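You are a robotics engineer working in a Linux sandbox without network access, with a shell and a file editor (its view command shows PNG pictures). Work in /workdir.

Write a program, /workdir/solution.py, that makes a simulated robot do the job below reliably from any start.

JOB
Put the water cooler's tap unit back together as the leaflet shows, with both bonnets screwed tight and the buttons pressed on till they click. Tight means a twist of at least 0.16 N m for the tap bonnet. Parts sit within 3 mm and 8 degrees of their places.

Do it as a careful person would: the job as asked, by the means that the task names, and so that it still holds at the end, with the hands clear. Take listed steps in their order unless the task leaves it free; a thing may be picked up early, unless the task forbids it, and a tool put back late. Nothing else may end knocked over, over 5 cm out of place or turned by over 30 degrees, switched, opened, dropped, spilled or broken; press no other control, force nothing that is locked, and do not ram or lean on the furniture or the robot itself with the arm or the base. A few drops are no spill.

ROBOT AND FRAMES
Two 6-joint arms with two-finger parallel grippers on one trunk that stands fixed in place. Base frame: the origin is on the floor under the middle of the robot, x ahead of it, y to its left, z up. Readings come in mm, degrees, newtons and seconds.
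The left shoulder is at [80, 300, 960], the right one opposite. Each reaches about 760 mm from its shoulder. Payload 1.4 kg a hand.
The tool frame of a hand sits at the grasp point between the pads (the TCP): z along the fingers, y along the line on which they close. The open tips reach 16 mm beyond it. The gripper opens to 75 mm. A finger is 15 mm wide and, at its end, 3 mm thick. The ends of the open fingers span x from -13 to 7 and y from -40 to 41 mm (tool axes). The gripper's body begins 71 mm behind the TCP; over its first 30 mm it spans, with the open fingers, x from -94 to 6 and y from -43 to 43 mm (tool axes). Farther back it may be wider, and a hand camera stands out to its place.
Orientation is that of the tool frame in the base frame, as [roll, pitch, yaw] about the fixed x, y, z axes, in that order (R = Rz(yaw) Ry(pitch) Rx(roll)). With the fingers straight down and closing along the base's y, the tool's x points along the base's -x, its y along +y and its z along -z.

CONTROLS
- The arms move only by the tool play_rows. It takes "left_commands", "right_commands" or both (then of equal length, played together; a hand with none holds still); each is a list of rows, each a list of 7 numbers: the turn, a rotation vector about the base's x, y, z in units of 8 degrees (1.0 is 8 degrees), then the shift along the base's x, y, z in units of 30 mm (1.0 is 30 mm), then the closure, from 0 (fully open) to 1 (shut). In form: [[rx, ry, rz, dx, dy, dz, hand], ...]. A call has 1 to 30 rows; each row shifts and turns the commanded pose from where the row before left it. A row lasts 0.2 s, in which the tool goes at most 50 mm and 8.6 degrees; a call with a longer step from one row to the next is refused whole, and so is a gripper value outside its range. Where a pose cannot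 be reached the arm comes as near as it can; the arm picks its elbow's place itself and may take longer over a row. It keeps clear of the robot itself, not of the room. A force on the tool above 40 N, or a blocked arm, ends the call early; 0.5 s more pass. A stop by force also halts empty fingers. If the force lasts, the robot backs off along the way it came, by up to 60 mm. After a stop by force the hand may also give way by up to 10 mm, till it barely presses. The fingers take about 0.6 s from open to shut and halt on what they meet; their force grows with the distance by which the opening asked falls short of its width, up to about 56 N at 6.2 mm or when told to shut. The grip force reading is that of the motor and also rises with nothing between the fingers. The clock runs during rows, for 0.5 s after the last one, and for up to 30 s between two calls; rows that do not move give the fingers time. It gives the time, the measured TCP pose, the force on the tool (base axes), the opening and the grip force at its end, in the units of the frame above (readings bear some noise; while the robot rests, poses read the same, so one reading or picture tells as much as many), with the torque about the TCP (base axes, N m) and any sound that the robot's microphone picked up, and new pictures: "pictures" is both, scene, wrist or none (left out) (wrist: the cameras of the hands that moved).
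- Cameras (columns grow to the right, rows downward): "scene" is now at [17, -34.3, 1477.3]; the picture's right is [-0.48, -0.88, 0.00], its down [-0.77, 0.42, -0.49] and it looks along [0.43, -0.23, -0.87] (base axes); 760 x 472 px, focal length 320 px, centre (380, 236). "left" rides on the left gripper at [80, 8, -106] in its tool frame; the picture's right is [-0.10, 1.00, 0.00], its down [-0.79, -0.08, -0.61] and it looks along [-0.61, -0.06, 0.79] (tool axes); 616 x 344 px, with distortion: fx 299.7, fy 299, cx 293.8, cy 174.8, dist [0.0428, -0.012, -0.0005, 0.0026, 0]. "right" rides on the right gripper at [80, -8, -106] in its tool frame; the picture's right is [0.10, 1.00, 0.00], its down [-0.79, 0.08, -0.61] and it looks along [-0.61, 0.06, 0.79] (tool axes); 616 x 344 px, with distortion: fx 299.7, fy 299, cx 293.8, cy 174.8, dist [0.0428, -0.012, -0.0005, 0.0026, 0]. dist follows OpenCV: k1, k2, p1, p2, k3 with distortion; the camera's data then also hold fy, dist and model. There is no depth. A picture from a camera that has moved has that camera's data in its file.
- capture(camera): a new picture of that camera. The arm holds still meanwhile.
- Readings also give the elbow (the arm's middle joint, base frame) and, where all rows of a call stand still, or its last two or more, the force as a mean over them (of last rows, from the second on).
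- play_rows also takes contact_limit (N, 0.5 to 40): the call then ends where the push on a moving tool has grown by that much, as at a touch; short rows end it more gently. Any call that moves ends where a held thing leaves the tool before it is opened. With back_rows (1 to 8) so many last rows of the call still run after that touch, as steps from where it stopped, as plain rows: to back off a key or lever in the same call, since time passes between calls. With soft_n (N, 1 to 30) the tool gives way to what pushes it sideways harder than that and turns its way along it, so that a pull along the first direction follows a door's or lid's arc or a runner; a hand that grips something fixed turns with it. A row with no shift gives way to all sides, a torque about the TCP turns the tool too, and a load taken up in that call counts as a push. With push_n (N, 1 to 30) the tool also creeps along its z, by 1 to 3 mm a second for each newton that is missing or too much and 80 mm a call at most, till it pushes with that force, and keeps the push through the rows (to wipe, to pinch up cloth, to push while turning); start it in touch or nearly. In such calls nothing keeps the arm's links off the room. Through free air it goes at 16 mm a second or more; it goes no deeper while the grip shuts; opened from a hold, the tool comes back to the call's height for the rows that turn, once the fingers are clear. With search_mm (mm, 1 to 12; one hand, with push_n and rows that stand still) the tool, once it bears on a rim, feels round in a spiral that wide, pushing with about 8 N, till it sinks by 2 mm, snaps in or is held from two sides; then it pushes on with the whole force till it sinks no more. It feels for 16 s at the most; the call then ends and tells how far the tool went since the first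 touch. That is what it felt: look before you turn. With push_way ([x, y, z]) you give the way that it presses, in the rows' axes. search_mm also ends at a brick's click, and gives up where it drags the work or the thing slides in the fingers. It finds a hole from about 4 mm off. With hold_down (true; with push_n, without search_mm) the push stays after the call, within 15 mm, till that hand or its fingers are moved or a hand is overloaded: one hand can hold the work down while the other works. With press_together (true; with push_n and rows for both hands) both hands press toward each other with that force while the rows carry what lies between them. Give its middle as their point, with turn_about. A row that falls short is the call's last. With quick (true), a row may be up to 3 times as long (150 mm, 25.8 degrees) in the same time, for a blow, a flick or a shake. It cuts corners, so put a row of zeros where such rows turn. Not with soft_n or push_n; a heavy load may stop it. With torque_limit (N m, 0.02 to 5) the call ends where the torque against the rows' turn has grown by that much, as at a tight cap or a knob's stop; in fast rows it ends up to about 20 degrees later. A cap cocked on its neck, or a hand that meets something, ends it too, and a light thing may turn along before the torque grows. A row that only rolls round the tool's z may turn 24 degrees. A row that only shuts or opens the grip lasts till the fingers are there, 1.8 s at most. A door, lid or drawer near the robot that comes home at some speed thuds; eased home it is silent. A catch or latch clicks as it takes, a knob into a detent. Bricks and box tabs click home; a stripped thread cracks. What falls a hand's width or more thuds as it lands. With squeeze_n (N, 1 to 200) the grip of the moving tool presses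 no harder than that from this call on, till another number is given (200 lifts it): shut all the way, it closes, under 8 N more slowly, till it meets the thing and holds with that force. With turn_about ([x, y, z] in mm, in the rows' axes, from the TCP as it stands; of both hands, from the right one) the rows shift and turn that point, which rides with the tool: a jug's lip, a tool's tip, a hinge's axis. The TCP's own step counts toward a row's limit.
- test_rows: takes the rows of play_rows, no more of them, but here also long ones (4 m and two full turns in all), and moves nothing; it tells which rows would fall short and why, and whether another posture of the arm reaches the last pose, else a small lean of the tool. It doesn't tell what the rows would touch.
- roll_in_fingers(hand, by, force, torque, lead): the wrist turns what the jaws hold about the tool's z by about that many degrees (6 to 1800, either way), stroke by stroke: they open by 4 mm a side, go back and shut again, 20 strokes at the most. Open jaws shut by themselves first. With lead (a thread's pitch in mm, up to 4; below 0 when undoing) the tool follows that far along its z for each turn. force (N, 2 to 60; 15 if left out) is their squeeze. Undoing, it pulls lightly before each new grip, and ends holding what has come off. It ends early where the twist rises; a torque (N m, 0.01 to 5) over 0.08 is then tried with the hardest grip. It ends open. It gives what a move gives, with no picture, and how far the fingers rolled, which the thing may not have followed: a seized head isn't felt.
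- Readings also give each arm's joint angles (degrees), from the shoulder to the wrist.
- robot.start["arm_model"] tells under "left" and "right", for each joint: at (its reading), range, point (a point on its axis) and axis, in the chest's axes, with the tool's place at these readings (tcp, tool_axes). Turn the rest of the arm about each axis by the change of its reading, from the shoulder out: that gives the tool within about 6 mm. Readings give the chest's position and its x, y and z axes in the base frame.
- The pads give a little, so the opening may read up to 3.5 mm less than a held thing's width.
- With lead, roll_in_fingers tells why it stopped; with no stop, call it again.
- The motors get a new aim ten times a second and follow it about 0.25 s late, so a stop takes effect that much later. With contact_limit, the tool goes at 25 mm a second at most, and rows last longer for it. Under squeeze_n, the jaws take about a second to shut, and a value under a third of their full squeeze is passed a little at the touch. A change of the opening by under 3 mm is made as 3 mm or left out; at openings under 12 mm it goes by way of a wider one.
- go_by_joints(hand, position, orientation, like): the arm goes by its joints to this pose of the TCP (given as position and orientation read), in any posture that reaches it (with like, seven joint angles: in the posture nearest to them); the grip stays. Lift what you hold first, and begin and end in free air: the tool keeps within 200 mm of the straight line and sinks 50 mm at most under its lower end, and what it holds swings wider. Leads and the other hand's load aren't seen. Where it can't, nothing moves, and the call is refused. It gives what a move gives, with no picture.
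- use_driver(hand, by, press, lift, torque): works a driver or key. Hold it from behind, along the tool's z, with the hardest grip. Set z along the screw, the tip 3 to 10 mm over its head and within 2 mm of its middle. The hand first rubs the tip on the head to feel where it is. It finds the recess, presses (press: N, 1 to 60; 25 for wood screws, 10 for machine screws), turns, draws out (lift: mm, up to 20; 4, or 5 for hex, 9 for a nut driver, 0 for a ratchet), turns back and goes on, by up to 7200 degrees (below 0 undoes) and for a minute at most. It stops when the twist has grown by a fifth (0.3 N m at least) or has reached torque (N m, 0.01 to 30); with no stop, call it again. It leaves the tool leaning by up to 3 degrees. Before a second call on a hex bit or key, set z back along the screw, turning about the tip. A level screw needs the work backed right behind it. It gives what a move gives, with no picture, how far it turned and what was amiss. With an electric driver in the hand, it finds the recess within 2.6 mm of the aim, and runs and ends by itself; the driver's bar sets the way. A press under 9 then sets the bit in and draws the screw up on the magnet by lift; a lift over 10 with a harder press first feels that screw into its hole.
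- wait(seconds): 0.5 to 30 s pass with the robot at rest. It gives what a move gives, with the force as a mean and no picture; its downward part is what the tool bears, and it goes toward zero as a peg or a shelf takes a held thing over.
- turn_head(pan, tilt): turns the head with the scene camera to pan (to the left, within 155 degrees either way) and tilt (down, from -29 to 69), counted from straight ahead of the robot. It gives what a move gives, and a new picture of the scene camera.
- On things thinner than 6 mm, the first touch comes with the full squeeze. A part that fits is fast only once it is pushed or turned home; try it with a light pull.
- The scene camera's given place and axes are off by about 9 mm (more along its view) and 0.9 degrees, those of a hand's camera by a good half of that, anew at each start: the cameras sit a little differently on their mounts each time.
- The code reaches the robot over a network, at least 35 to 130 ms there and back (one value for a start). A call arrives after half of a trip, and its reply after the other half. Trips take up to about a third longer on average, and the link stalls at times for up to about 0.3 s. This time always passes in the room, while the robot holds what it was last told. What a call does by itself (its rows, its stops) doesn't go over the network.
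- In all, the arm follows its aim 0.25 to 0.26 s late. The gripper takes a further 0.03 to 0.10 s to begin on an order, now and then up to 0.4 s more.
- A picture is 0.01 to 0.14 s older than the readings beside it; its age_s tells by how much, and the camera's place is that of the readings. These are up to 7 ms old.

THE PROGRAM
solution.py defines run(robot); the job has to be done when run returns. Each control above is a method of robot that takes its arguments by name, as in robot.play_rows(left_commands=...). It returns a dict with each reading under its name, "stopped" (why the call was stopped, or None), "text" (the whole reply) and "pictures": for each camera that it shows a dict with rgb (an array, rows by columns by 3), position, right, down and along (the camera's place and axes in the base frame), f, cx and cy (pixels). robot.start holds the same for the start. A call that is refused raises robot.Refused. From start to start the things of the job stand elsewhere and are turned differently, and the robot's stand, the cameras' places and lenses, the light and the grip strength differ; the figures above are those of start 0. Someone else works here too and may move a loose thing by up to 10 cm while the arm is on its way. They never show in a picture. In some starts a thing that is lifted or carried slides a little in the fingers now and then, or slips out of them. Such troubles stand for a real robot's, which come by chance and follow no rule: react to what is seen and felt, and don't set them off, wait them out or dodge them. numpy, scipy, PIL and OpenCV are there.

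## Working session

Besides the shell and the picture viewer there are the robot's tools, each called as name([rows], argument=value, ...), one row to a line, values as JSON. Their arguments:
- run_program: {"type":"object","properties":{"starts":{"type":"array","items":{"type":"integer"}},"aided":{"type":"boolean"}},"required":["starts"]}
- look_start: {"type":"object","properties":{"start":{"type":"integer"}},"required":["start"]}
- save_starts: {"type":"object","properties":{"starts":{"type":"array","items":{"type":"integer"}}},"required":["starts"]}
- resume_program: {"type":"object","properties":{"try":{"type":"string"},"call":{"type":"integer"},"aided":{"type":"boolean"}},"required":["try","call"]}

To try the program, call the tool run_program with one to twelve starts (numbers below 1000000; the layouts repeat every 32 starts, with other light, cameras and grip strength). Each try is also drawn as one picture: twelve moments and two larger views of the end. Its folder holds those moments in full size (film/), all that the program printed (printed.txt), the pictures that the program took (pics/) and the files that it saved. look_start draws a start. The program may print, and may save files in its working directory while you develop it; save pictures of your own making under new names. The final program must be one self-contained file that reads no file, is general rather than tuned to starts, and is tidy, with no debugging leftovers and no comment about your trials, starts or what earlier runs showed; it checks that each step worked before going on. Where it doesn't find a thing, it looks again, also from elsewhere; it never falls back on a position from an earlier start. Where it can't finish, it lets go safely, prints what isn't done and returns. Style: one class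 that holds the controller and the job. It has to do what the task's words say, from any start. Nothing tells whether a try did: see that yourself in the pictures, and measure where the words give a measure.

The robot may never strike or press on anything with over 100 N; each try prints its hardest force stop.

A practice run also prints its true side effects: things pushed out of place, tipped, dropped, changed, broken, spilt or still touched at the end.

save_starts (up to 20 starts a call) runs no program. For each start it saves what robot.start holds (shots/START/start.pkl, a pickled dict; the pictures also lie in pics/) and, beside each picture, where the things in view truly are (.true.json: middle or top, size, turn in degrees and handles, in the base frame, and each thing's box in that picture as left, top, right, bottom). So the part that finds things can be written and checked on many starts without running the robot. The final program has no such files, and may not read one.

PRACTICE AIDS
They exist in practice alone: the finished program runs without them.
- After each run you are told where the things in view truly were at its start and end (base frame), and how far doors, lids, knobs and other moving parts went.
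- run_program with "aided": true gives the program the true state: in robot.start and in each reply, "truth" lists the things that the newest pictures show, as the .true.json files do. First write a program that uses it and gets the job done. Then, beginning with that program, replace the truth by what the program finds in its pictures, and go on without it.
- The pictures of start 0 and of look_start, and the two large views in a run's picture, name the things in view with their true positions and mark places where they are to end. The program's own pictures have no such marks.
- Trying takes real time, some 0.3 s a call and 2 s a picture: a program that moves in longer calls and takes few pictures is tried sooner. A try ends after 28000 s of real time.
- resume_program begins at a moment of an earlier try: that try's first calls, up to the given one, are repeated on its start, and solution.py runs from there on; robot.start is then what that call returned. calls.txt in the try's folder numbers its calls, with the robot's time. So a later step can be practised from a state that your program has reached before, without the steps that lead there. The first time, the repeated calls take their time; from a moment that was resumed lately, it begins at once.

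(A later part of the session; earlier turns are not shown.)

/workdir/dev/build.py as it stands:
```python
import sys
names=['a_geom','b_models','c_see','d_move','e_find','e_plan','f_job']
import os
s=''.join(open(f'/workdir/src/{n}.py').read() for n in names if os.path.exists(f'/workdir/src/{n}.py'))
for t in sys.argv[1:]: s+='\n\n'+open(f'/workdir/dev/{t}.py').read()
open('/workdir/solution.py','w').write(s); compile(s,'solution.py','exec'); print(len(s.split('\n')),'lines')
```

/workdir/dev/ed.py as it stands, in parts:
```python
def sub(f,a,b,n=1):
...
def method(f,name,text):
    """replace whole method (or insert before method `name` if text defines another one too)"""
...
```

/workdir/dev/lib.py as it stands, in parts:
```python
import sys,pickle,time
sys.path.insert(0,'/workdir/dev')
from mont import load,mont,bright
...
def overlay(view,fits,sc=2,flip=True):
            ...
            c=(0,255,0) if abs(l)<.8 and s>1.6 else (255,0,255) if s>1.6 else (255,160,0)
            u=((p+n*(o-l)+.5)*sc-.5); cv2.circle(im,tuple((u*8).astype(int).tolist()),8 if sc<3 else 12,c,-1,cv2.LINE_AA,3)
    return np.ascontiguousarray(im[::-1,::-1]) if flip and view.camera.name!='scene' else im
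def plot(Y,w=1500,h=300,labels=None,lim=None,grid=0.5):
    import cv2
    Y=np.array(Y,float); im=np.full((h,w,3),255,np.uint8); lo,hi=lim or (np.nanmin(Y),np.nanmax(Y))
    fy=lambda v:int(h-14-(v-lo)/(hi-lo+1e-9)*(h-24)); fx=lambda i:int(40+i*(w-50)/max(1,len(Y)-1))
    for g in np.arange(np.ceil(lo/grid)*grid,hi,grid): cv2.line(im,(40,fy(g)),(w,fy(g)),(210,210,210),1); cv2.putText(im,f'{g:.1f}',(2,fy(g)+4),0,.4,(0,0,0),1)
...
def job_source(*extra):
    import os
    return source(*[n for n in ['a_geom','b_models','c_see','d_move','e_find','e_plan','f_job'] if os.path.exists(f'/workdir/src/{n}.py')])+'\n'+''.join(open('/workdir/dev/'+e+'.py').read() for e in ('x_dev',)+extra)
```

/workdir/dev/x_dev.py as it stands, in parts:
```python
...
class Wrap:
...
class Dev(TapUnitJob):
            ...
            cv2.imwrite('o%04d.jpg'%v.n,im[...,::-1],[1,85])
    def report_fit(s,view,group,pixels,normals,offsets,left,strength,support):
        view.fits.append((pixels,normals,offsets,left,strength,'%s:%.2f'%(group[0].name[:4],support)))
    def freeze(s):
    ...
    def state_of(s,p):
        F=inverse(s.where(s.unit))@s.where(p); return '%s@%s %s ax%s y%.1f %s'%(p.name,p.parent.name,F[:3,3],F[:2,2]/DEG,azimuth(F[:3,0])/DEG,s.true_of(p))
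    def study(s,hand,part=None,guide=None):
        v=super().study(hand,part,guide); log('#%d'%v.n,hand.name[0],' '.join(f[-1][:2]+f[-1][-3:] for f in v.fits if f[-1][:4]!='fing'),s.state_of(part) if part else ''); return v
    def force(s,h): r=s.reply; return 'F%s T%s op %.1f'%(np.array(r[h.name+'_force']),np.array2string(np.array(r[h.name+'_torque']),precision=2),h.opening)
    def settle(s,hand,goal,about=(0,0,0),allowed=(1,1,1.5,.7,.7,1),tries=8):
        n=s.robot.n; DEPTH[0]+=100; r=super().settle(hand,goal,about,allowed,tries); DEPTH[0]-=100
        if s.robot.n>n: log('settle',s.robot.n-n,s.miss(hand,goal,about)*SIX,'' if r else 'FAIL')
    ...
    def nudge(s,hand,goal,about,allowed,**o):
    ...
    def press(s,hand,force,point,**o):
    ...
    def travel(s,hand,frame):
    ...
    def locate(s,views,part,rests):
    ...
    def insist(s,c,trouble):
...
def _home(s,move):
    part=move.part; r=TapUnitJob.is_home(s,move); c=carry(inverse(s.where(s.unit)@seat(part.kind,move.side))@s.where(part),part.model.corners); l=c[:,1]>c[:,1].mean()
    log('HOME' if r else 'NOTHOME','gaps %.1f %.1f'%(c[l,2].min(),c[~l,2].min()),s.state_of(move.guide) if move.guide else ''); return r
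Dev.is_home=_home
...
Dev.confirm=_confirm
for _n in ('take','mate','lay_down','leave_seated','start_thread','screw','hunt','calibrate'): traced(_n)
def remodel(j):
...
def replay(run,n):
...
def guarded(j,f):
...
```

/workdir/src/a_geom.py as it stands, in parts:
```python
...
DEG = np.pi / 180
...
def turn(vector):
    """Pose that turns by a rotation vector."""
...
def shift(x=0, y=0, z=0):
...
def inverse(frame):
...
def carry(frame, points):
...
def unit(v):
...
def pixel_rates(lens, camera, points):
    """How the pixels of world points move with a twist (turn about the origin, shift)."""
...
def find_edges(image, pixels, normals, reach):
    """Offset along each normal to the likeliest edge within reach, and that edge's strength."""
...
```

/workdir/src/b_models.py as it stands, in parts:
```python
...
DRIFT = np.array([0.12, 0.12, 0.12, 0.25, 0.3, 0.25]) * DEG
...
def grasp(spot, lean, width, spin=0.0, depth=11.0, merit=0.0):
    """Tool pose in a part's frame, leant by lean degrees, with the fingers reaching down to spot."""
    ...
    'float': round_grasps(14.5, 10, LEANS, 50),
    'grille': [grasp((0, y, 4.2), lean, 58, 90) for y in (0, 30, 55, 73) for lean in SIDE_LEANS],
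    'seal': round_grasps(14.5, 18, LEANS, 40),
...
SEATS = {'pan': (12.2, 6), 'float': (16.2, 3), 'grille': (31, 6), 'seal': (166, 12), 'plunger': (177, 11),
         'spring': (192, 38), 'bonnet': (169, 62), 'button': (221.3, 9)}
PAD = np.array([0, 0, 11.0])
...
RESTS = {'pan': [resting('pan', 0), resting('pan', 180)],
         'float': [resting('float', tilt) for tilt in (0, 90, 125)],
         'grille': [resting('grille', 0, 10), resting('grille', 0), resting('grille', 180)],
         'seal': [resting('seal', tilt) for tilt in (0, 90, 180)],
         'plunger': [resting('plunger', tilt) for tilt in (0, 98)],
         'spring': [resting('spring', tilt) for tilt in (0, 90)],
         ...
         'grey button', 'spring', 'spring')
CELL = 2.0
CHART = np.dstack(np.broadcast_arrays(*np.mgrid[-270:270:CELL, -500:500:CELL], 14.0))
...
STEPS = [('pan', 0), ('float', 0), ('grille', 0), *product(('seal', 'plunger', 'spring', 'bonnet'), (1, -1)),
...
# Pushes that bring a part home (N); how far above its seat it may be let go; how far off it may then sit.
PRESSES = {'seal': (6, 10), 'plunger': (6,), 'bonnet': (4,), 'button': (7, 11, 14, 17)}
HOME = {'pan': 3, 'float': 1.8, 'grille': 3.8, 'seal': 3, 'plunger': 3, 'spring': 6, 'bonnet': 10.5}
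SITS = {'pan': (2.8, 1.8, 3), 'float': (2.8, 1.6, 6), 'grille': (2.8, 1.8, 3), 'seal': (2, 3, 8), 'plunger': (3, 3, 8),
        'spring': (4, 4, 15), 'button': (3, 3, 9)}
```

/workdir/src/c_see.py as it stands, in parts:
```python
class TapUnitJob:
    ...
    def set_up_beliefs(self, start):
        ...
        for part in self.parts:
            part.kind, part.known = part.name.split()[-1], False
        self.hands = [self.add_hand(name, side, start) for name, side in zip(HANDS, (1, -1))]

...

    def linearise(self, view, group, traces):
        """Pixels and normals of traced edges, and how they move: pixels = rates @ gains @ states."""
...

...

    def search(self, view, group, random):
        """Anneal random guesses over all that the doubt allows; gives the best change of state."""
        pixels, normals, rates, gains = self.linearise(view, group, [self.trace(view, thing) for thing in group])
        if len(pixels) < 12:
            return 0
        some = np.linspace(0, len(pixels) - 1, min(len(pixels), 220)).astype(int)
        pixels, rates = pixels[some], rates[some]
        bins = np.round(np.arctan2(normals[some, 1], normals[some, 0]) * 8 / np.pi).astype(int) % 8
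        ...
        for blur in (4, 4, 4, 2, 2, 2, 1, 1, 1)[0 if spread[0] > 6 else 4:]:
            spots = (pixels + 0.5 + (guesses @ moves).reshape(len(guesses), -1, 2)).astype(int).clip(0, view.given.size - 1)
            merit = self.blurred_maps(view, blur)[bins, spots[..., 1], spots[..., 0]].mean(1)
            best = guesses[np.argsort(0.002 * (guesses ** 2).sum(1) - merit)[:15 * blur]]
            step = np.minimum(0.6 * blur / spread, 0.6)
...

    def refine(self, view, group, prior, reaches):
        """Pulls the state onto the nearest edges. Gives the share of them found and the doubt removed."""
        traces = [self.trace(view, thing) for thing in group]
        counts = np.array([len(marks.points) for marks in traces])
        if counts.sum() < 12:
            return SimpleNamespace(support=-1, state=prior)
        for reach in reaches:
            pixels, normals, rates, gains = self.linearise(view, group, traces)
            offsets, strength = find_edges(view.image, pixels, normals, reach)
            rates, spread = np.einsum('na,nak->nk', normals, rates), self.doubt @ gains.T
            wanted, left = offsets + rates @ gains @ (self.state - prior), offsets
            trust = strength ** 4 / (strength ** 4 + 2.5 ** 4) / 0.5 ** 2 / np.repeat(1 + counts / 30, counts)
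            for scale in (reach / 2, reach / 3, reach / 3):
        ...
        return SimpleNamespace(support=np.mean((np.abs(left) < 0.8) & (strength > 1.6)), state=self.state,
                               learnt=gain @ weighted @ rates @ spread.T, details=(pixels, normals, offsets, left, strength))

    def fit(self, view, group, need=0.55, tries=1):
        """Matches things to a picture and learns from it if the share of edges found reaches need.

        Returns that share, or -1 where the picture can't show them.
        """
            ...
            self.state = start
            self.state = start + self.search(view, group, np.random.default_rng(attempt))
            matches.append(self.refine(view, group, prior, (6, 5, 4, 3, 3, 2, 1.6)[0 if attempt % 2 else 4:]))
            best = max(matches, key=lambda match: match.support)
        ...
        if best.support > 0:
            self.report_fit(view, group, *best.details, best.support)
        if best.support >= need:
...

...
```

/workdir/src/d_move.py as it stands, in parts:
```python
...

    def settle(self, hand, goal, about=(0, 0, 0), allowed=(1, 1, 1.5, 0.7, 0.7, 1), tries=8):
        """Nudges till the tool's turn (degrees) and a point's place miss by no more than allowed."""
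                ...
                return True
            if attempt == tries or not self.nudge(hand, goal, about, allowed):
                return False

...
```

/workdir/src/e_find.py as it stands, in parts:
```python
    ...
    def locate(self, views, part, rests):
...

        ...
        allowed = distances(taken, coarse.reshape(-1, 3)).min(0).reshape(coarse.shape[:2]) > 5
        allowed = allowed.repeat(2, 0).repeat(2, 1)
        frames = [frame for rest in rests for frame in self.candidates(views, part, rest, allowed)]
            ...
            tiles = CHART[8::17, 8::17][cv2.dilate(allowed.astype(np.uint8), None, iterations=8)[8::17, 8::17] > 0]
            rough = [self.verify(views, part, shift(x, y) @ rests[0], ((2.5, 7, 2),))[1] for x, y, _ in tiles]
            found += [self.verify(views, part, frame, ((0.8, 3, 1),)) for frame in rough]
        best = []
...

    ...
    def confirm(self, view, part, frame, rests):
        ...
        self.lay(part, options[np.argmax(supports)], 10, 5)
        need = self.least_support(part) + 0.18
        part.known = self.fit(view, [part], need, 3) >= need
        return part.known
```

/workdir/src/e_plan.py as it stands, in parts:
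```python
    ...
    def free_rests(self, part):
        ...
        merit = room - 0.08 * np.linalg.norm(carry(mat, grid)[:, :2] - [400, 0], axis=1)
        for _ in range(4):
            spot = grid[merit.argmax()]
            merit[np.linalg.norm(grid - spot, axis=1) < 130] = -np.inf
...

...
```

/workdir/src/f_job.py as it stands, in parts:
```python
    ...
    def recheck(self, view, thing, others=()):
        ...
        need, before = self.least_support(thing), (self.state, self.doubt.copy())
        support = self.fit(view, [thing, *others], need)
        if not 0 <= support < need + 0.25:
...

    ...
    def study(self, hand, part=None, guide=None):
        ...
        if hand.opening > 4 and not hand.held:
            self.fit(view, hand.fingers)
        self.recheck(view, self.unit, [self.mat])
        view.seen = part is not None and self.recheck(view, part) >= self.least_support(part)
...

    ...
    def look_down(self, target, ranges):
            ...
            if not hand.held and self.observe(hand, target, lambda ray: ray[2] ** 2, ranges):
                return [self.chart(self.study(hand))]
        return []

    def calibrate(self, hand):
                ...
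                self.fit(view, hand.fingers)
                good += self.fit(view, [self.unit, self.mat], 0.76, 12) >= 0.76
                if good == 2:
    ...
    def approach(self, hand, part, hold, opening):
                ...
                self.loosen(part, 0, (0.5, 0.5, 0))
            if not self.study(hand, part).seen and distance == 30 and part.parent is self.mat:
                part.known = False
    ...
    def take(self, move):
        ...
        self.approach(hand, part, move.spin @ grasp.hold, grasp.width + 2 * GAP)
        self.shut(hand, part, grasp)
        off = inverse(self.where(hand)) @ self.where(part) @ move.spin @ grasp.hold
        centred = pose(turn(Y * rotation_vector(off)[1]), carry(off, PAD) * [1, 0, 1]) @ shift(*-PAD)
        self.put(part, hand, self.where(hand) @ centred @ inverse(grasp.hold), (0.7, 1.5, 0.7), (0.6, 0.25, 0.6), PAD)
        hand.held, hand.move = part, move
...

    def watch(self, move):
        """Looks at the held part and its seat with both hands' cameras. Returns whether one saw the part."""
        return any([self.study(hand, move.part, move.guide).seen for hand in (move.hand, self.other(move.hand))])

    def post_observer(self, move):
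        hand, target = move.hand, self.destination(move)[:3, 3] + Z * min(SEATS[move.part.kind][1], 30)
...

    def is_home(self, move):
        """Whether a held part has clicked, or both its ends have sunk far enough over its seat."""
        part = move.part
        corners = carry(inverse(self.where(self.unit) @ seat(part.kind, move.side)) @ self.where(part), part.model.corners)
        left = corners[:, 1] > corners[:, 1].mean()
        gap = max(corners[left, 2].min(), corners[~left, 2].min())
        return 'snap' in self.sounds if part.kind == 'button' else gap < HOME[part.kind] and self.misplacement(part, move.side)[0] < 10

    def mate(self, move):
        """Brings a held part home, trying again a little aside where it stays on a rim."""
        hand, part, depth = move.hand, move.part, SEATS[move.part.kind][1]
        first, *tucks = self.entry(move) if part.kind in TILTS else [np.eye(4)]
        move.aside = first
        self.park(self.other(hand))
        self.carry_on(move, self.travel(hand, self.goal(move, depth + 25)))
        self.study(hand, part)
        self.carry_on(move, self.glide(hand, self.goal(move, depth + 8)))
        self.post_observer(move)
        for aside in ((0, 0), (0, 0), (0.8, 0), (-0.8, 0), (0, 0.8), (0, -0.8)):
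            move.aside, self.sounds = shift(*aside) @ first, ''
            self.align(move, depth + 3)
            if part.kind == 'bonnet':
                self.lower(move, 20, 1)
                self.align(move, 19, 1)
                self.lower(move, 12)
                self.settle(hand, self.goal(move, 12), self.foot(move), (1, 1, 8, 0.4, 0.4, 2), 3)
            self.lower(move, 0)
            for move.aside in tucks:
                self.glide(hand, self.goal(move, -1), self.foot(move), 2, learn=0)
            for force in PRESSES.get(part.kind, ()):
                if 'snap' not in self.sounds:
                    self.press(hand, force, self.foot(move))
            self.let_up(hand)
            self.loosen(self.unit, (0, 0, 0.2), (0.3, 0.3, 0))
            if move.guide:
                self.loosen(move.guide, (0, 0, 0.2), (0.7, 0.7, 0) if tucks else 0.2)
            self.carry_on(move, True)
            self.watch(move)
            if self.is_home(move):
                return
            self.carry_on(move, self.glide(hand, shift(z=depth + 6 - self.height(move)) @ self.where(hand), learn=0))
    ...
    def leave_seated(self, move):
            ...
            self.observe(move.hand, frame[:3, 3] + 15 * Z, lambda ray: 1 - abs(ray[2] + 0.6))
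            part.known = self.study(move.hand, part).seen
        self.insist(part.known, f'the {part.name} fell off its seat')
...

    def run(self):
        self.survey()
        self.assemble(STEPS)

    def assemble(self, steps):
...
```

```bash
cd /workdir; export OMP_NUM_THREADS=1; cp -r src /tmp/src_025; python3 - <<'E'
import sys; sys.path.insert(0,'dev')
from ed import *
method('c_see','linearise','''
    def linearise(self, traces):
        """Pixels and normals of traced edges, and how they move: pixels = rates @ gains @ states."""
        pixels, normals, rates, gains = [], [], [], []
        for number, (view, thing, marks) in enumerate(traces):
            frame, lens = self.where(thing), self.lens(view)
            swell = (marks.points - thing.model.middle) @ frame[:3, :3].T / thing.model.radius
            points = carry(frame, marks.points) + swell * self.state[thing.states[6]]
            here, moves = self.pixels(view, points), pixel_rates(lens, self.where(view.camera), points)
            normal = unit(self.pixels(view, points + 0.1 * marks.way @ frame[:3, :3].T) - here)[:, ::-1] * [1, -1]
            rate = np.zeros((len(points), 2, 8 * len(traces)))
            rate[:, :, 8 * number:8 * number + 8] = np.dstack([moves, moves[..., 3:] @ swell[..., None], here - lens.centre])
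            gain = np.vstack([self.twists(thing) - self.twists(view.camera), np.zeros((2, len(self.state)))])
            gain[6, thing.states[6]] = gain[7, view.camera.states[6]] = 1
            for pile, item in zip((pixels, normals, rates, gains), (here, normal, rate, gain)):
                pile.append(item)
        return [np.concatenate(pile) for pile in (pixels, normals, rates, gains)]

    def trace_all(self, views, group):
        """The traces of all things in all pictures, and for each point the number of its trace."""
        traces = [(view, thing, self.trace(view, thing)) for view, thing in product(views, group)]
        traces = [trace for trace in traces if len(trace[2].points)]
        return traces, np.repeat(np.arange(len(traces)), [len(marks.points) for _, _, marks in traces])
''')
sub('c_see','''    def search(self, view, group, random):''','''    def search(self, views, group, random):''')
sub('c_see','''        pixels, normals, rates, gains = self.linearise(view, group, [self.trace(view, thing) for thing in group])
        if len(pixels) < 12:
            return 0
''','''        traces, owners = self.trace_all(views, group)
        if len(owners) < 12:
            return 0
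        pixels, normals, rates, gains = self.linearise(traces)
''')
sub('c_see','pixels, rates = pixels[some], rates[some]','pixels, rates, owners = pixels[some], rates[some], owners[some]')
sub('c_see','''.astype(int).clip(0, view.given.size - 1)
            merit = self.blurred_maps(view, blur)[bins, spots[..., 1], spots[..., 0]].mean(1)
''','''.astype(int)
            merit = 0
            for number, (view, _, _) in enumerate(traces):
                column, row = spots[:, owners == number].clip(0, view.given.size - 1).T
                merit += self.blurred_maps(view, blur)[bins[owners == number, None], row, column].sum(0) / len(pixels)
''')
sub('c_see','''    def refine(self, view, group, prior, reaches):''','''    def refine(self, views, group, prior, reaches):''')
sub('c_see','''        traces = [self.trace(view, thing) for thing in group]
        counts = np.array([len(marks.points) for marks in traces])
        if counts.sum() < 12:''','''        traces, owners = self.trace_all(views, group)
        if len(owners) < 12:''')
sub('c_see','''self.linearise(view, group, traces)
            offsets, strength = find_edges(view.image, pixels, normals, reach)
''','''self.linearise(traces)
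            offsets, strength = np.hstack([find_edges(view.image, pixels[owners == number], normals[owners == number], reach)
                                           for number, (view, _, _) in enumerate(traces)])
''')
sub('c_see','np.repeat(1 + counts / 30, counts)','(1 + np.bincount(owners) / 30)[owners]')
sub('c_see','details=(pixels, normals, offsets, left, strength)','details=(traces, owners, pixels, normals, offsets, left, strength)')
sub('c_see','def fit(self, view, group,','def fit(self, views, group,')
sub('c_see','Matches things to a picture and learns from it if','Matches things to pictures and learns from them if')
sub('c_see',"where the picture can't show them","where the pictures can't show them")
sub('c_see','self.search(view, group,','self.search(views, group,')
sub('c_see','self.refine(view, group,','self.refine(views, group,')
sub('c_see','self.report_fit(view, group,','self.report_fit(views, group,')
sub('e_find','self.fit(view, ','self.fit([view], ',0)
sub('f_job','self.fit(view, hand.fingers)','self.fit([view], hand.fingers)',0)
sub('f_job','self.fit(view, [self.unit, self.mat], 0.76','self.fit([view], [self.unit, self.mat], 0.76')
method('f_job','recheck','''
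    def recheck(self, views, thing, others=()):
        """Fits a thing where it should be and, if that fits badly, where it may have slid to.

        Returns whether the pictures show it.
        """
        need, before = self.least_support(thing), (self.state, self.doubt.copy())
        support = self.fit(views, [thing, *others], need)
        if not 0 <= support < need + 0.25:
            return support > 0
        after, (self.state, self.doubt) = (self.state, self.doubt), before
        if thing is self.unit:
            self.loosen(thing, (0, 0, 3), (5, 5, 0))
            if views[0].camera.parent.arm:
                drift = views[0].camera.parent.states[6:12]
                self.doubt[drift, drift] += (2 * DRIFT) ** 2
        elif thing.parent.arm:
            self.loosen(thing, (2, 8, 2), (4, 0.4, 4), PAD)
        elif thing.parent is self.unit:
            self.loosen(thing, (6, 6, 2), (2, 2, 4))
        else:
            self.loosen(thing, (0, 0, 10), (8, 8, 0), carry(self.local(thing), thing.model.middle))
        better = max(support, need) + 0.12
        if self.fit(views, [thing, *others], better, 2) >= better:
            return True
        self.state, self.doubt = after
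        return support >= need
''')
method('f_job','study','''
    def sight(self, hand):
        """Takes a picture and places the camera by the unit and mat."""
        view = self.look(hand.camera)
        if hand.opening > 4 and not hand.held:
            self.fit([view], hand.fingers)
        self.recheck([view], self.unit, [self.mat])
        return view

    def study(self, part, hands, guide=None):
        """Fits a part to fresh pictures of these hands' cameras. Returns whether they show it."""
        views = [self.sight(hand) for hand in hands]
        if guide:
            self.fit(views, [guide], self.least_support(guide))
        return self.recheck(views, part)
''')
sub('f_job','self.chart(self.study(hand))','self.chart(self.sight(hand))')
sub('f_job','self.recheck(view, self.unit, [self.mat])','self.recheck([view], self.unit, [self.mat])')
sub('f_job','self.study(hand, part).seen','self.study(part, [hand])')
sub('f_job','self.study(move.hand, part).seen','self.study(part, [move.hand])')
sub('f_job','self.study(hand, part)','self.study(part, [hand])',0)
method('f_job','watch','''
    def watch(self, move):
        """Looks at the part and its seat with both hands' cameras. The grille hides too much of the pan."""
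        return self.study(move.part, self.hands, None if move.part.kind == 'grille' else move.guide)
''')
method('f_job','align','''
    def align(self, move, height):
        """Holds the part over its seat, till fresh pictures no longer change the aim."""
        allowed = (0.5, 1.5, 0.3, 0.5, 0.4, 1.2) if move.part.model.radius > 50 else (1.5, 1.5, 8, 0.35, 0.35, 1.2)
        for attempt in range(5):
            before = self.miss(move.hand, self.goal(move, height), self.foot(move))
            self.watch(move)
            change = self.miss(move.hand, self.goal(move, height), self.foot(move)) - before
            self.settle(move.hand, self.goal(move, height), self.foot(move), allowed)
            if np.hypot(*change[3:5]) < 0.7 and np.hypot(*before[3:5]) < 2:
                break
''')
method('f_job','entry','''
    def tuck(self, move):
        """Draws a tilted tray part forward till its low edge is at the rim, so that it falls in squarely."""
        allowed = (1, 2, 0.3, 0.5, 0.6, 1) if move.part.model.radius > 50 else (2, 2, 8, 0.5, 0.5, 1)
        for pull in (1, 2):
            move.aside[0, 3] = -pull * TUCKS[move.part.kind]
            self.settle(move.hand, self.goal(move, max(self.height(move), 0.5)), self.foot(move), allowed, 2, learn=0)
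            self.watch(move)
            if self.low_edge(move)[:, 0].max() < 0.7:
                break

    def low_edge(self, move):
        """For each end of a held part, how far its lowest front point is behind and above its place."""
        corners = move.part.model.corners[move.part.model.corners[:, 2] < 3]
        home = self.destination(move) @ inverse(move.aside @ move.target) @ seat(move.part.kind, move.side)
        placed = carry(inverse(home) @ self.where(move.part), corners)
        left = placed[:, 1] > placed[:, 1].mean()
        return np.array([placed[left].min(0), placed[~left].min(0)])[:, ::2] - corners.min(0)[::2]
''')
method('f_job','is_home','''
    def is_home(self, move):
        """Whether a held part has clicked, or has sunk into its seat at both ends."""
        if move.part.kind == 'button':
            return 'snap' in self.sounds
        behind, above = self.low_edge(move).T
        return above.max() < HOME[move.part.kind] and -4 < behind.min() <= behind.max() < (1.2 if move.part.kind in TUCKS else 4)
''')
method('f_job','mate','''
    def mate(self, move):
        """Brings a held part home, trying again a little aside where it stays on a rim."""
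        hand, part, depth = move.hand, move.part, SEATS[move.part.kind][1]
        self.park(self.other(hand))
        self.carry_on(move, any(self.travel(hand, self.goal(move, depth + rise)) for rise in (22, 14, 7)))
        self.study(part, [hand])
        self.carry_on(move, self.glide(hand, self.goal(move, depth + 6)))
        self.post_observer(move)
        for aside in ((0, 0), (0, 0), (0, 0.8), (0, -0.8), (0.8, 0), (-0.8, 0)):
            move.aside, self.sounds = shift(*aside) @ shift(1.2 * TUCKS.get(part.kind, 0)), ''
            self.align(move, depth + 3)
            if part.kind == 'bonnet':
                self.lower(move, 20, 1)
                self.align(move, 19)
                self.lower(move, 12)
                self.settle(hand, self.goal(move, 12), self.foot(move), (1, 1, 8, 0.4, 0.4, 2), 3)
            self.lower(move, 0)
            for force in PRESSES.get(part.kind, ()):
                if 'snap' not in self.sounds:
                    self.press(hand, force, self.foot(move))
            self.let_up(hand)
            self.loosen(self.unit, (0, 0, 0.2), (0.3, 0.3, 0))
            if move.guide:
                self.loosen(move.guide, (0, 0, 0.1), (0.3, 0.3, 0))
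            self.carry_on(move, True)
            self.tuck(move) if part.kind in TUCKS else self.watch(move)
            if self.is_home(move):
                return
            self.carry_on(move, self.glide(hand, shift(z=depth + 5 - self.height(move)) @ self.where(hand), learn=0))
        self.insist(False, f'the {part.name} did not go home')
''')
sub('d_move','allowed=(1, 1, 1.5, 0.7, 0.7, 1), tries=8):','allowed=(1, 1, 1.5, 0.7, 0.7, 1), tries=8, **options):')
sub('d_move','not self.nudge(hand, goal, about, allowed):','not self.nudge(hand, goal, about, allowed, **options):')
sub('b_models',"PRESSES = {","TUCKS = {'pan': 1.7, 'float': 0.7, 'grille': 1.4}\nPRESSES = {")
sub('b_models',"grasp((0, y, 4.2), lean","grasp((0, y, 4.8), lean")
sub('b_models',"'grille': 3.8,","'grille': 4,")
sub('b_models',"HOME = {'pan': 3, 'float': 1.8,","HOME = {'pan': 3.5, 'float': 2,")
sub('b_models',"'seal': (2, 3, 8)","'seal': (3, 3, 12)")
# put back where it came from
sub('e_plan',"""        for _ in range(4):
            spot = grid""","""        if part.home is not None:
            yield mat @ part.home
        for _ in range(4):
            spot = grid""")
sub('c_see',"part.kind, part.known = part.name.split()[-1], False","part.kind, part.known, part.home = part.name.split()[-1], False, None")
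sub('f_job',"""        self.shut(hand, part, grasp)
        off =""","""        self.shut(hand, part, grasp)
        if part.parent is self.mat:
            part.home = self.local(part)
        off =""")
# detector
sub('e_find',"allowed = allowed.repeat(2, 0).repeat(2, 1)","allowed = allowed.repeat(2, 0).repeat(2, 1) & (CHART[..., 0] > TABLE_EDGE)")
sub('b_models',"CELL = 2.0","TABLE_EDGE = -238.0\nCELL = 2.0")
sub('e_find',"""            rough = [self.verify(views, part, shift(x, y) @ rests[0], ((2.5, 7, 2),))[1] for x, y, _ in tiles]
""","""            guesses = [shift(x, y) @ rests[0] for x, y, _ in tiles]
            if abs(rests[0][2, 2]) < 0.9:
                spots = [carry(frame, part.model.middle) for _, frame in sorted(found, key=lambda match: -match[0])[:6]]
                guesses = [shift(x, y) @ turn(Z * yaw * DEG) @ rests[0] for x, y, _ in spots for yaw in range(0, 360, 30)]
            rough = [self.verify(views, part, guess, ((2.5, 7, 2),))[1] for guess in guesses]
""")
sub('e_find',"""        need = self.least_support(part) + 0.18
        part.known = self.fit([view], [part], need, 3) >= need
""","""        need = self.least_support(part) + 0.12
        part.known = (self.fit([view], [part], need, 3) >= need
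                      and np.hypot(*(carry(self.where(part), part.model.middle) - spot)[:2]) < 15)
""")
# dev
sub('dev/x_dev',"""    def report_fit(s,view,group,pixels,normals,offsets,left,strength,support):
        view.fits.append((pixels,normals,offsets,left,strength,'%s:%.2f'%(group[0].name[:4],support)))""","""    def report_fit(s,views,group,traces,owners,pixels,normals,offsets,left,strength,support):
        for view in views:
            k=np.array([t[0] is view for t in traces])[owners]
            if k.any(): view.fits.append((pixels[k],normals[k],offsets[k],left[k],strength[k],'%s:%.2f'%(group[0].name[:4],min(.99,np.mean((abs(left[k])<.8)&(strength[k]>1.6))))))""")
sub('dev/x_dev',"""    def study(s,hand,part=None,guide=None):
        v=super().study(hand,part,guide); log('#%d'%v.n,hand.name[0],' '.join(f[-1][:2]+f[-1][-3:] for f in v.fits if f[-1][:4]!='fing'),s.state_of(part) if part else ''); return v""","""    def study(s,part,hands,guide=None):
        r=super().study(part,hands,guide); V=s.shots[-len(hands):]
        log('#%d'%V[-1].n,' '.join(v.camera.name[0].upper()+' '+' '.join(f[-1][:2]+f[-1][-2:] for f in v.fits if f[-1][:4]!='fing') for v in V),'' if r else 'UNSEEN',s.state_of(part)); return r""")
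sub('dev/x_dev',"""    def settle(s,hand,goal,about=(0,0,0),allowed=(1,1,1.5,.7,.7,1),tries=8):
        n=s.robot.n; DEPTH[0]+=100; r=super().settle(hand,goal,about,allowed,tries)""","""    def settle(s,hand,goal,about=(0,0,0),allowed=(1,1,1.5,.7,.7,1),tries=8,**o):
        n=s.robot.n; DEPTH[0]+=100; r=super().settle(hand,goal,about,allowed,tries,**o)""")
sub('dev/x_dev',"""; c=carry(inverse(s.where(s.unit)@seat(part.kind,move.side))@s.where(part),part.model.corners); l=c[:,1]>c[:,1].mean()
    log('HOME' if r else 'NOTHOME','gaps %.1f %.1f'%(c[l,2].min(),c[~l,2].min()),""","""; c=s.low_edge(move).T
    log('HOME' if r else 'NOTHOME',part.kind,'behind',c[0],'above',c[1],""")
sub('dev/x_dev',"for _n in ('take',","for _n in ('tuck','take',")
E
cat > dev/x_run.py <<'E'
KEEP=True
def run(robot):
    j=Dev(Wrap(robot)); guarded(j,j.run)
E
python3 - <<'E'
import sys; sys.path.insert(0,'/workdir/dev')
from ed import *
sub('f_job','''    def run(self):
        self.survey()
        self.assemble(STEPS)
''','''    def run(self):
        self.assemble(STEPS)
''')
E
cat > /tmp/t4.py <<'E'
import sys; sys.path.insert(0,'/workdir/dev')
from lib import *
exec(job_source())
log=print
views=[]
for f in sorted(glob.glob('/workdir/runs/025_start0/v*.pkl'))[:30]:
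    n=int(f[-8:-4])
    if n<14 or n>34: continue
    j,v,d=replay('025_start0',n); j.robot=SimpleNamespace(truth=d['truth'],n=0)
    j.recheck([v],j.unit,[j.mat]); views.append(j.chart(v))
j,v,d=replay('025_start0',38); j.robot=SimpleNamespace(truth=d['truth'],n=0)
b=[p for p in j.parts if p.name=='bonnet'][1]
t=time.time(); r=j.locate(views,b,RESTS['bonnet'][:1]); print(time.time()-t,[F[:3,2] for _,F in r])
for n in (40,53):
    j,v,d=replay('025_start0',n); j.robot=SimpleNamespace(truth=d['truth'],n=0); b=[p for p in j.parts if p.name=='bonnet'][1]
    j.recheck([v],j.unit,[j.mat]); j.confirm(v,b,r[0][1],RESTS['bonnet'][:1])
E
python3 /tmp/t4.py; python3 dev/build.py x_dev x_run
```

```text
locate 10 bonnet [(0.9, [646.0, 35.0, 757.0]), (0.5, [717.0, 100.0, 757.0])]
1.7278735637664795 [array([ 0.2, -1. ,  0. ]), array([-1. , -0.3,  0. ])]
confirm True ['0.68', '0.67', '0.53', '0.52', '0.47', '0.42'] bonnet@mat [ 48.9 131.8  17.3] ax[ 6.1 57. ] y83.9 d[-6.8  3.2  0.3] t90
confirm False ['0.53', '0.52', '0.47', '0.46', '0.45', '0.43'] bonnet@mat [ 51.8 177.2  17.4] ax[  0.  -57.3] y-90.0 d[-6.3  2.7  0.4] t90
1970 lines
```

```bash
cd /workdir && ls && wc -l src/*.py dev/*.py
```

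```text
all_starts.txt
dev
pics
runs
shots
solution.py
src
start0
tools_list.py
   356 src/a_geom.py
   190 src/b_models.py
    74 src/b_models_dev.py
   280 src/c_see.py
   237 src/d_move.py
   140 src/e_find.py
   141 src/e_plan.py
   487 src/f_job.py
    61 dev/ba.py
    42 dev/ba2.py
    26 dev/base0.py
    58 dev/base1.py
     6 dev/build.py
    52 dev/bundle.py
    18 dev/det.py
    10 dev/ed.py
    43 dev/edg.py
    43 dev/kin.py
    20 dev/layouts.py
    28 dev/lib.py
    22 dev/mont.py
    16 dev/om.py
    24 dev/sfm.py
    34 dev/surv.py
   131 dev/x_dev.py
    16 dev/x_e1.py
    31 dev/x_grip.py
     3 dev/x_run.py
    24 dev/x_settle.py
  2613 total
```

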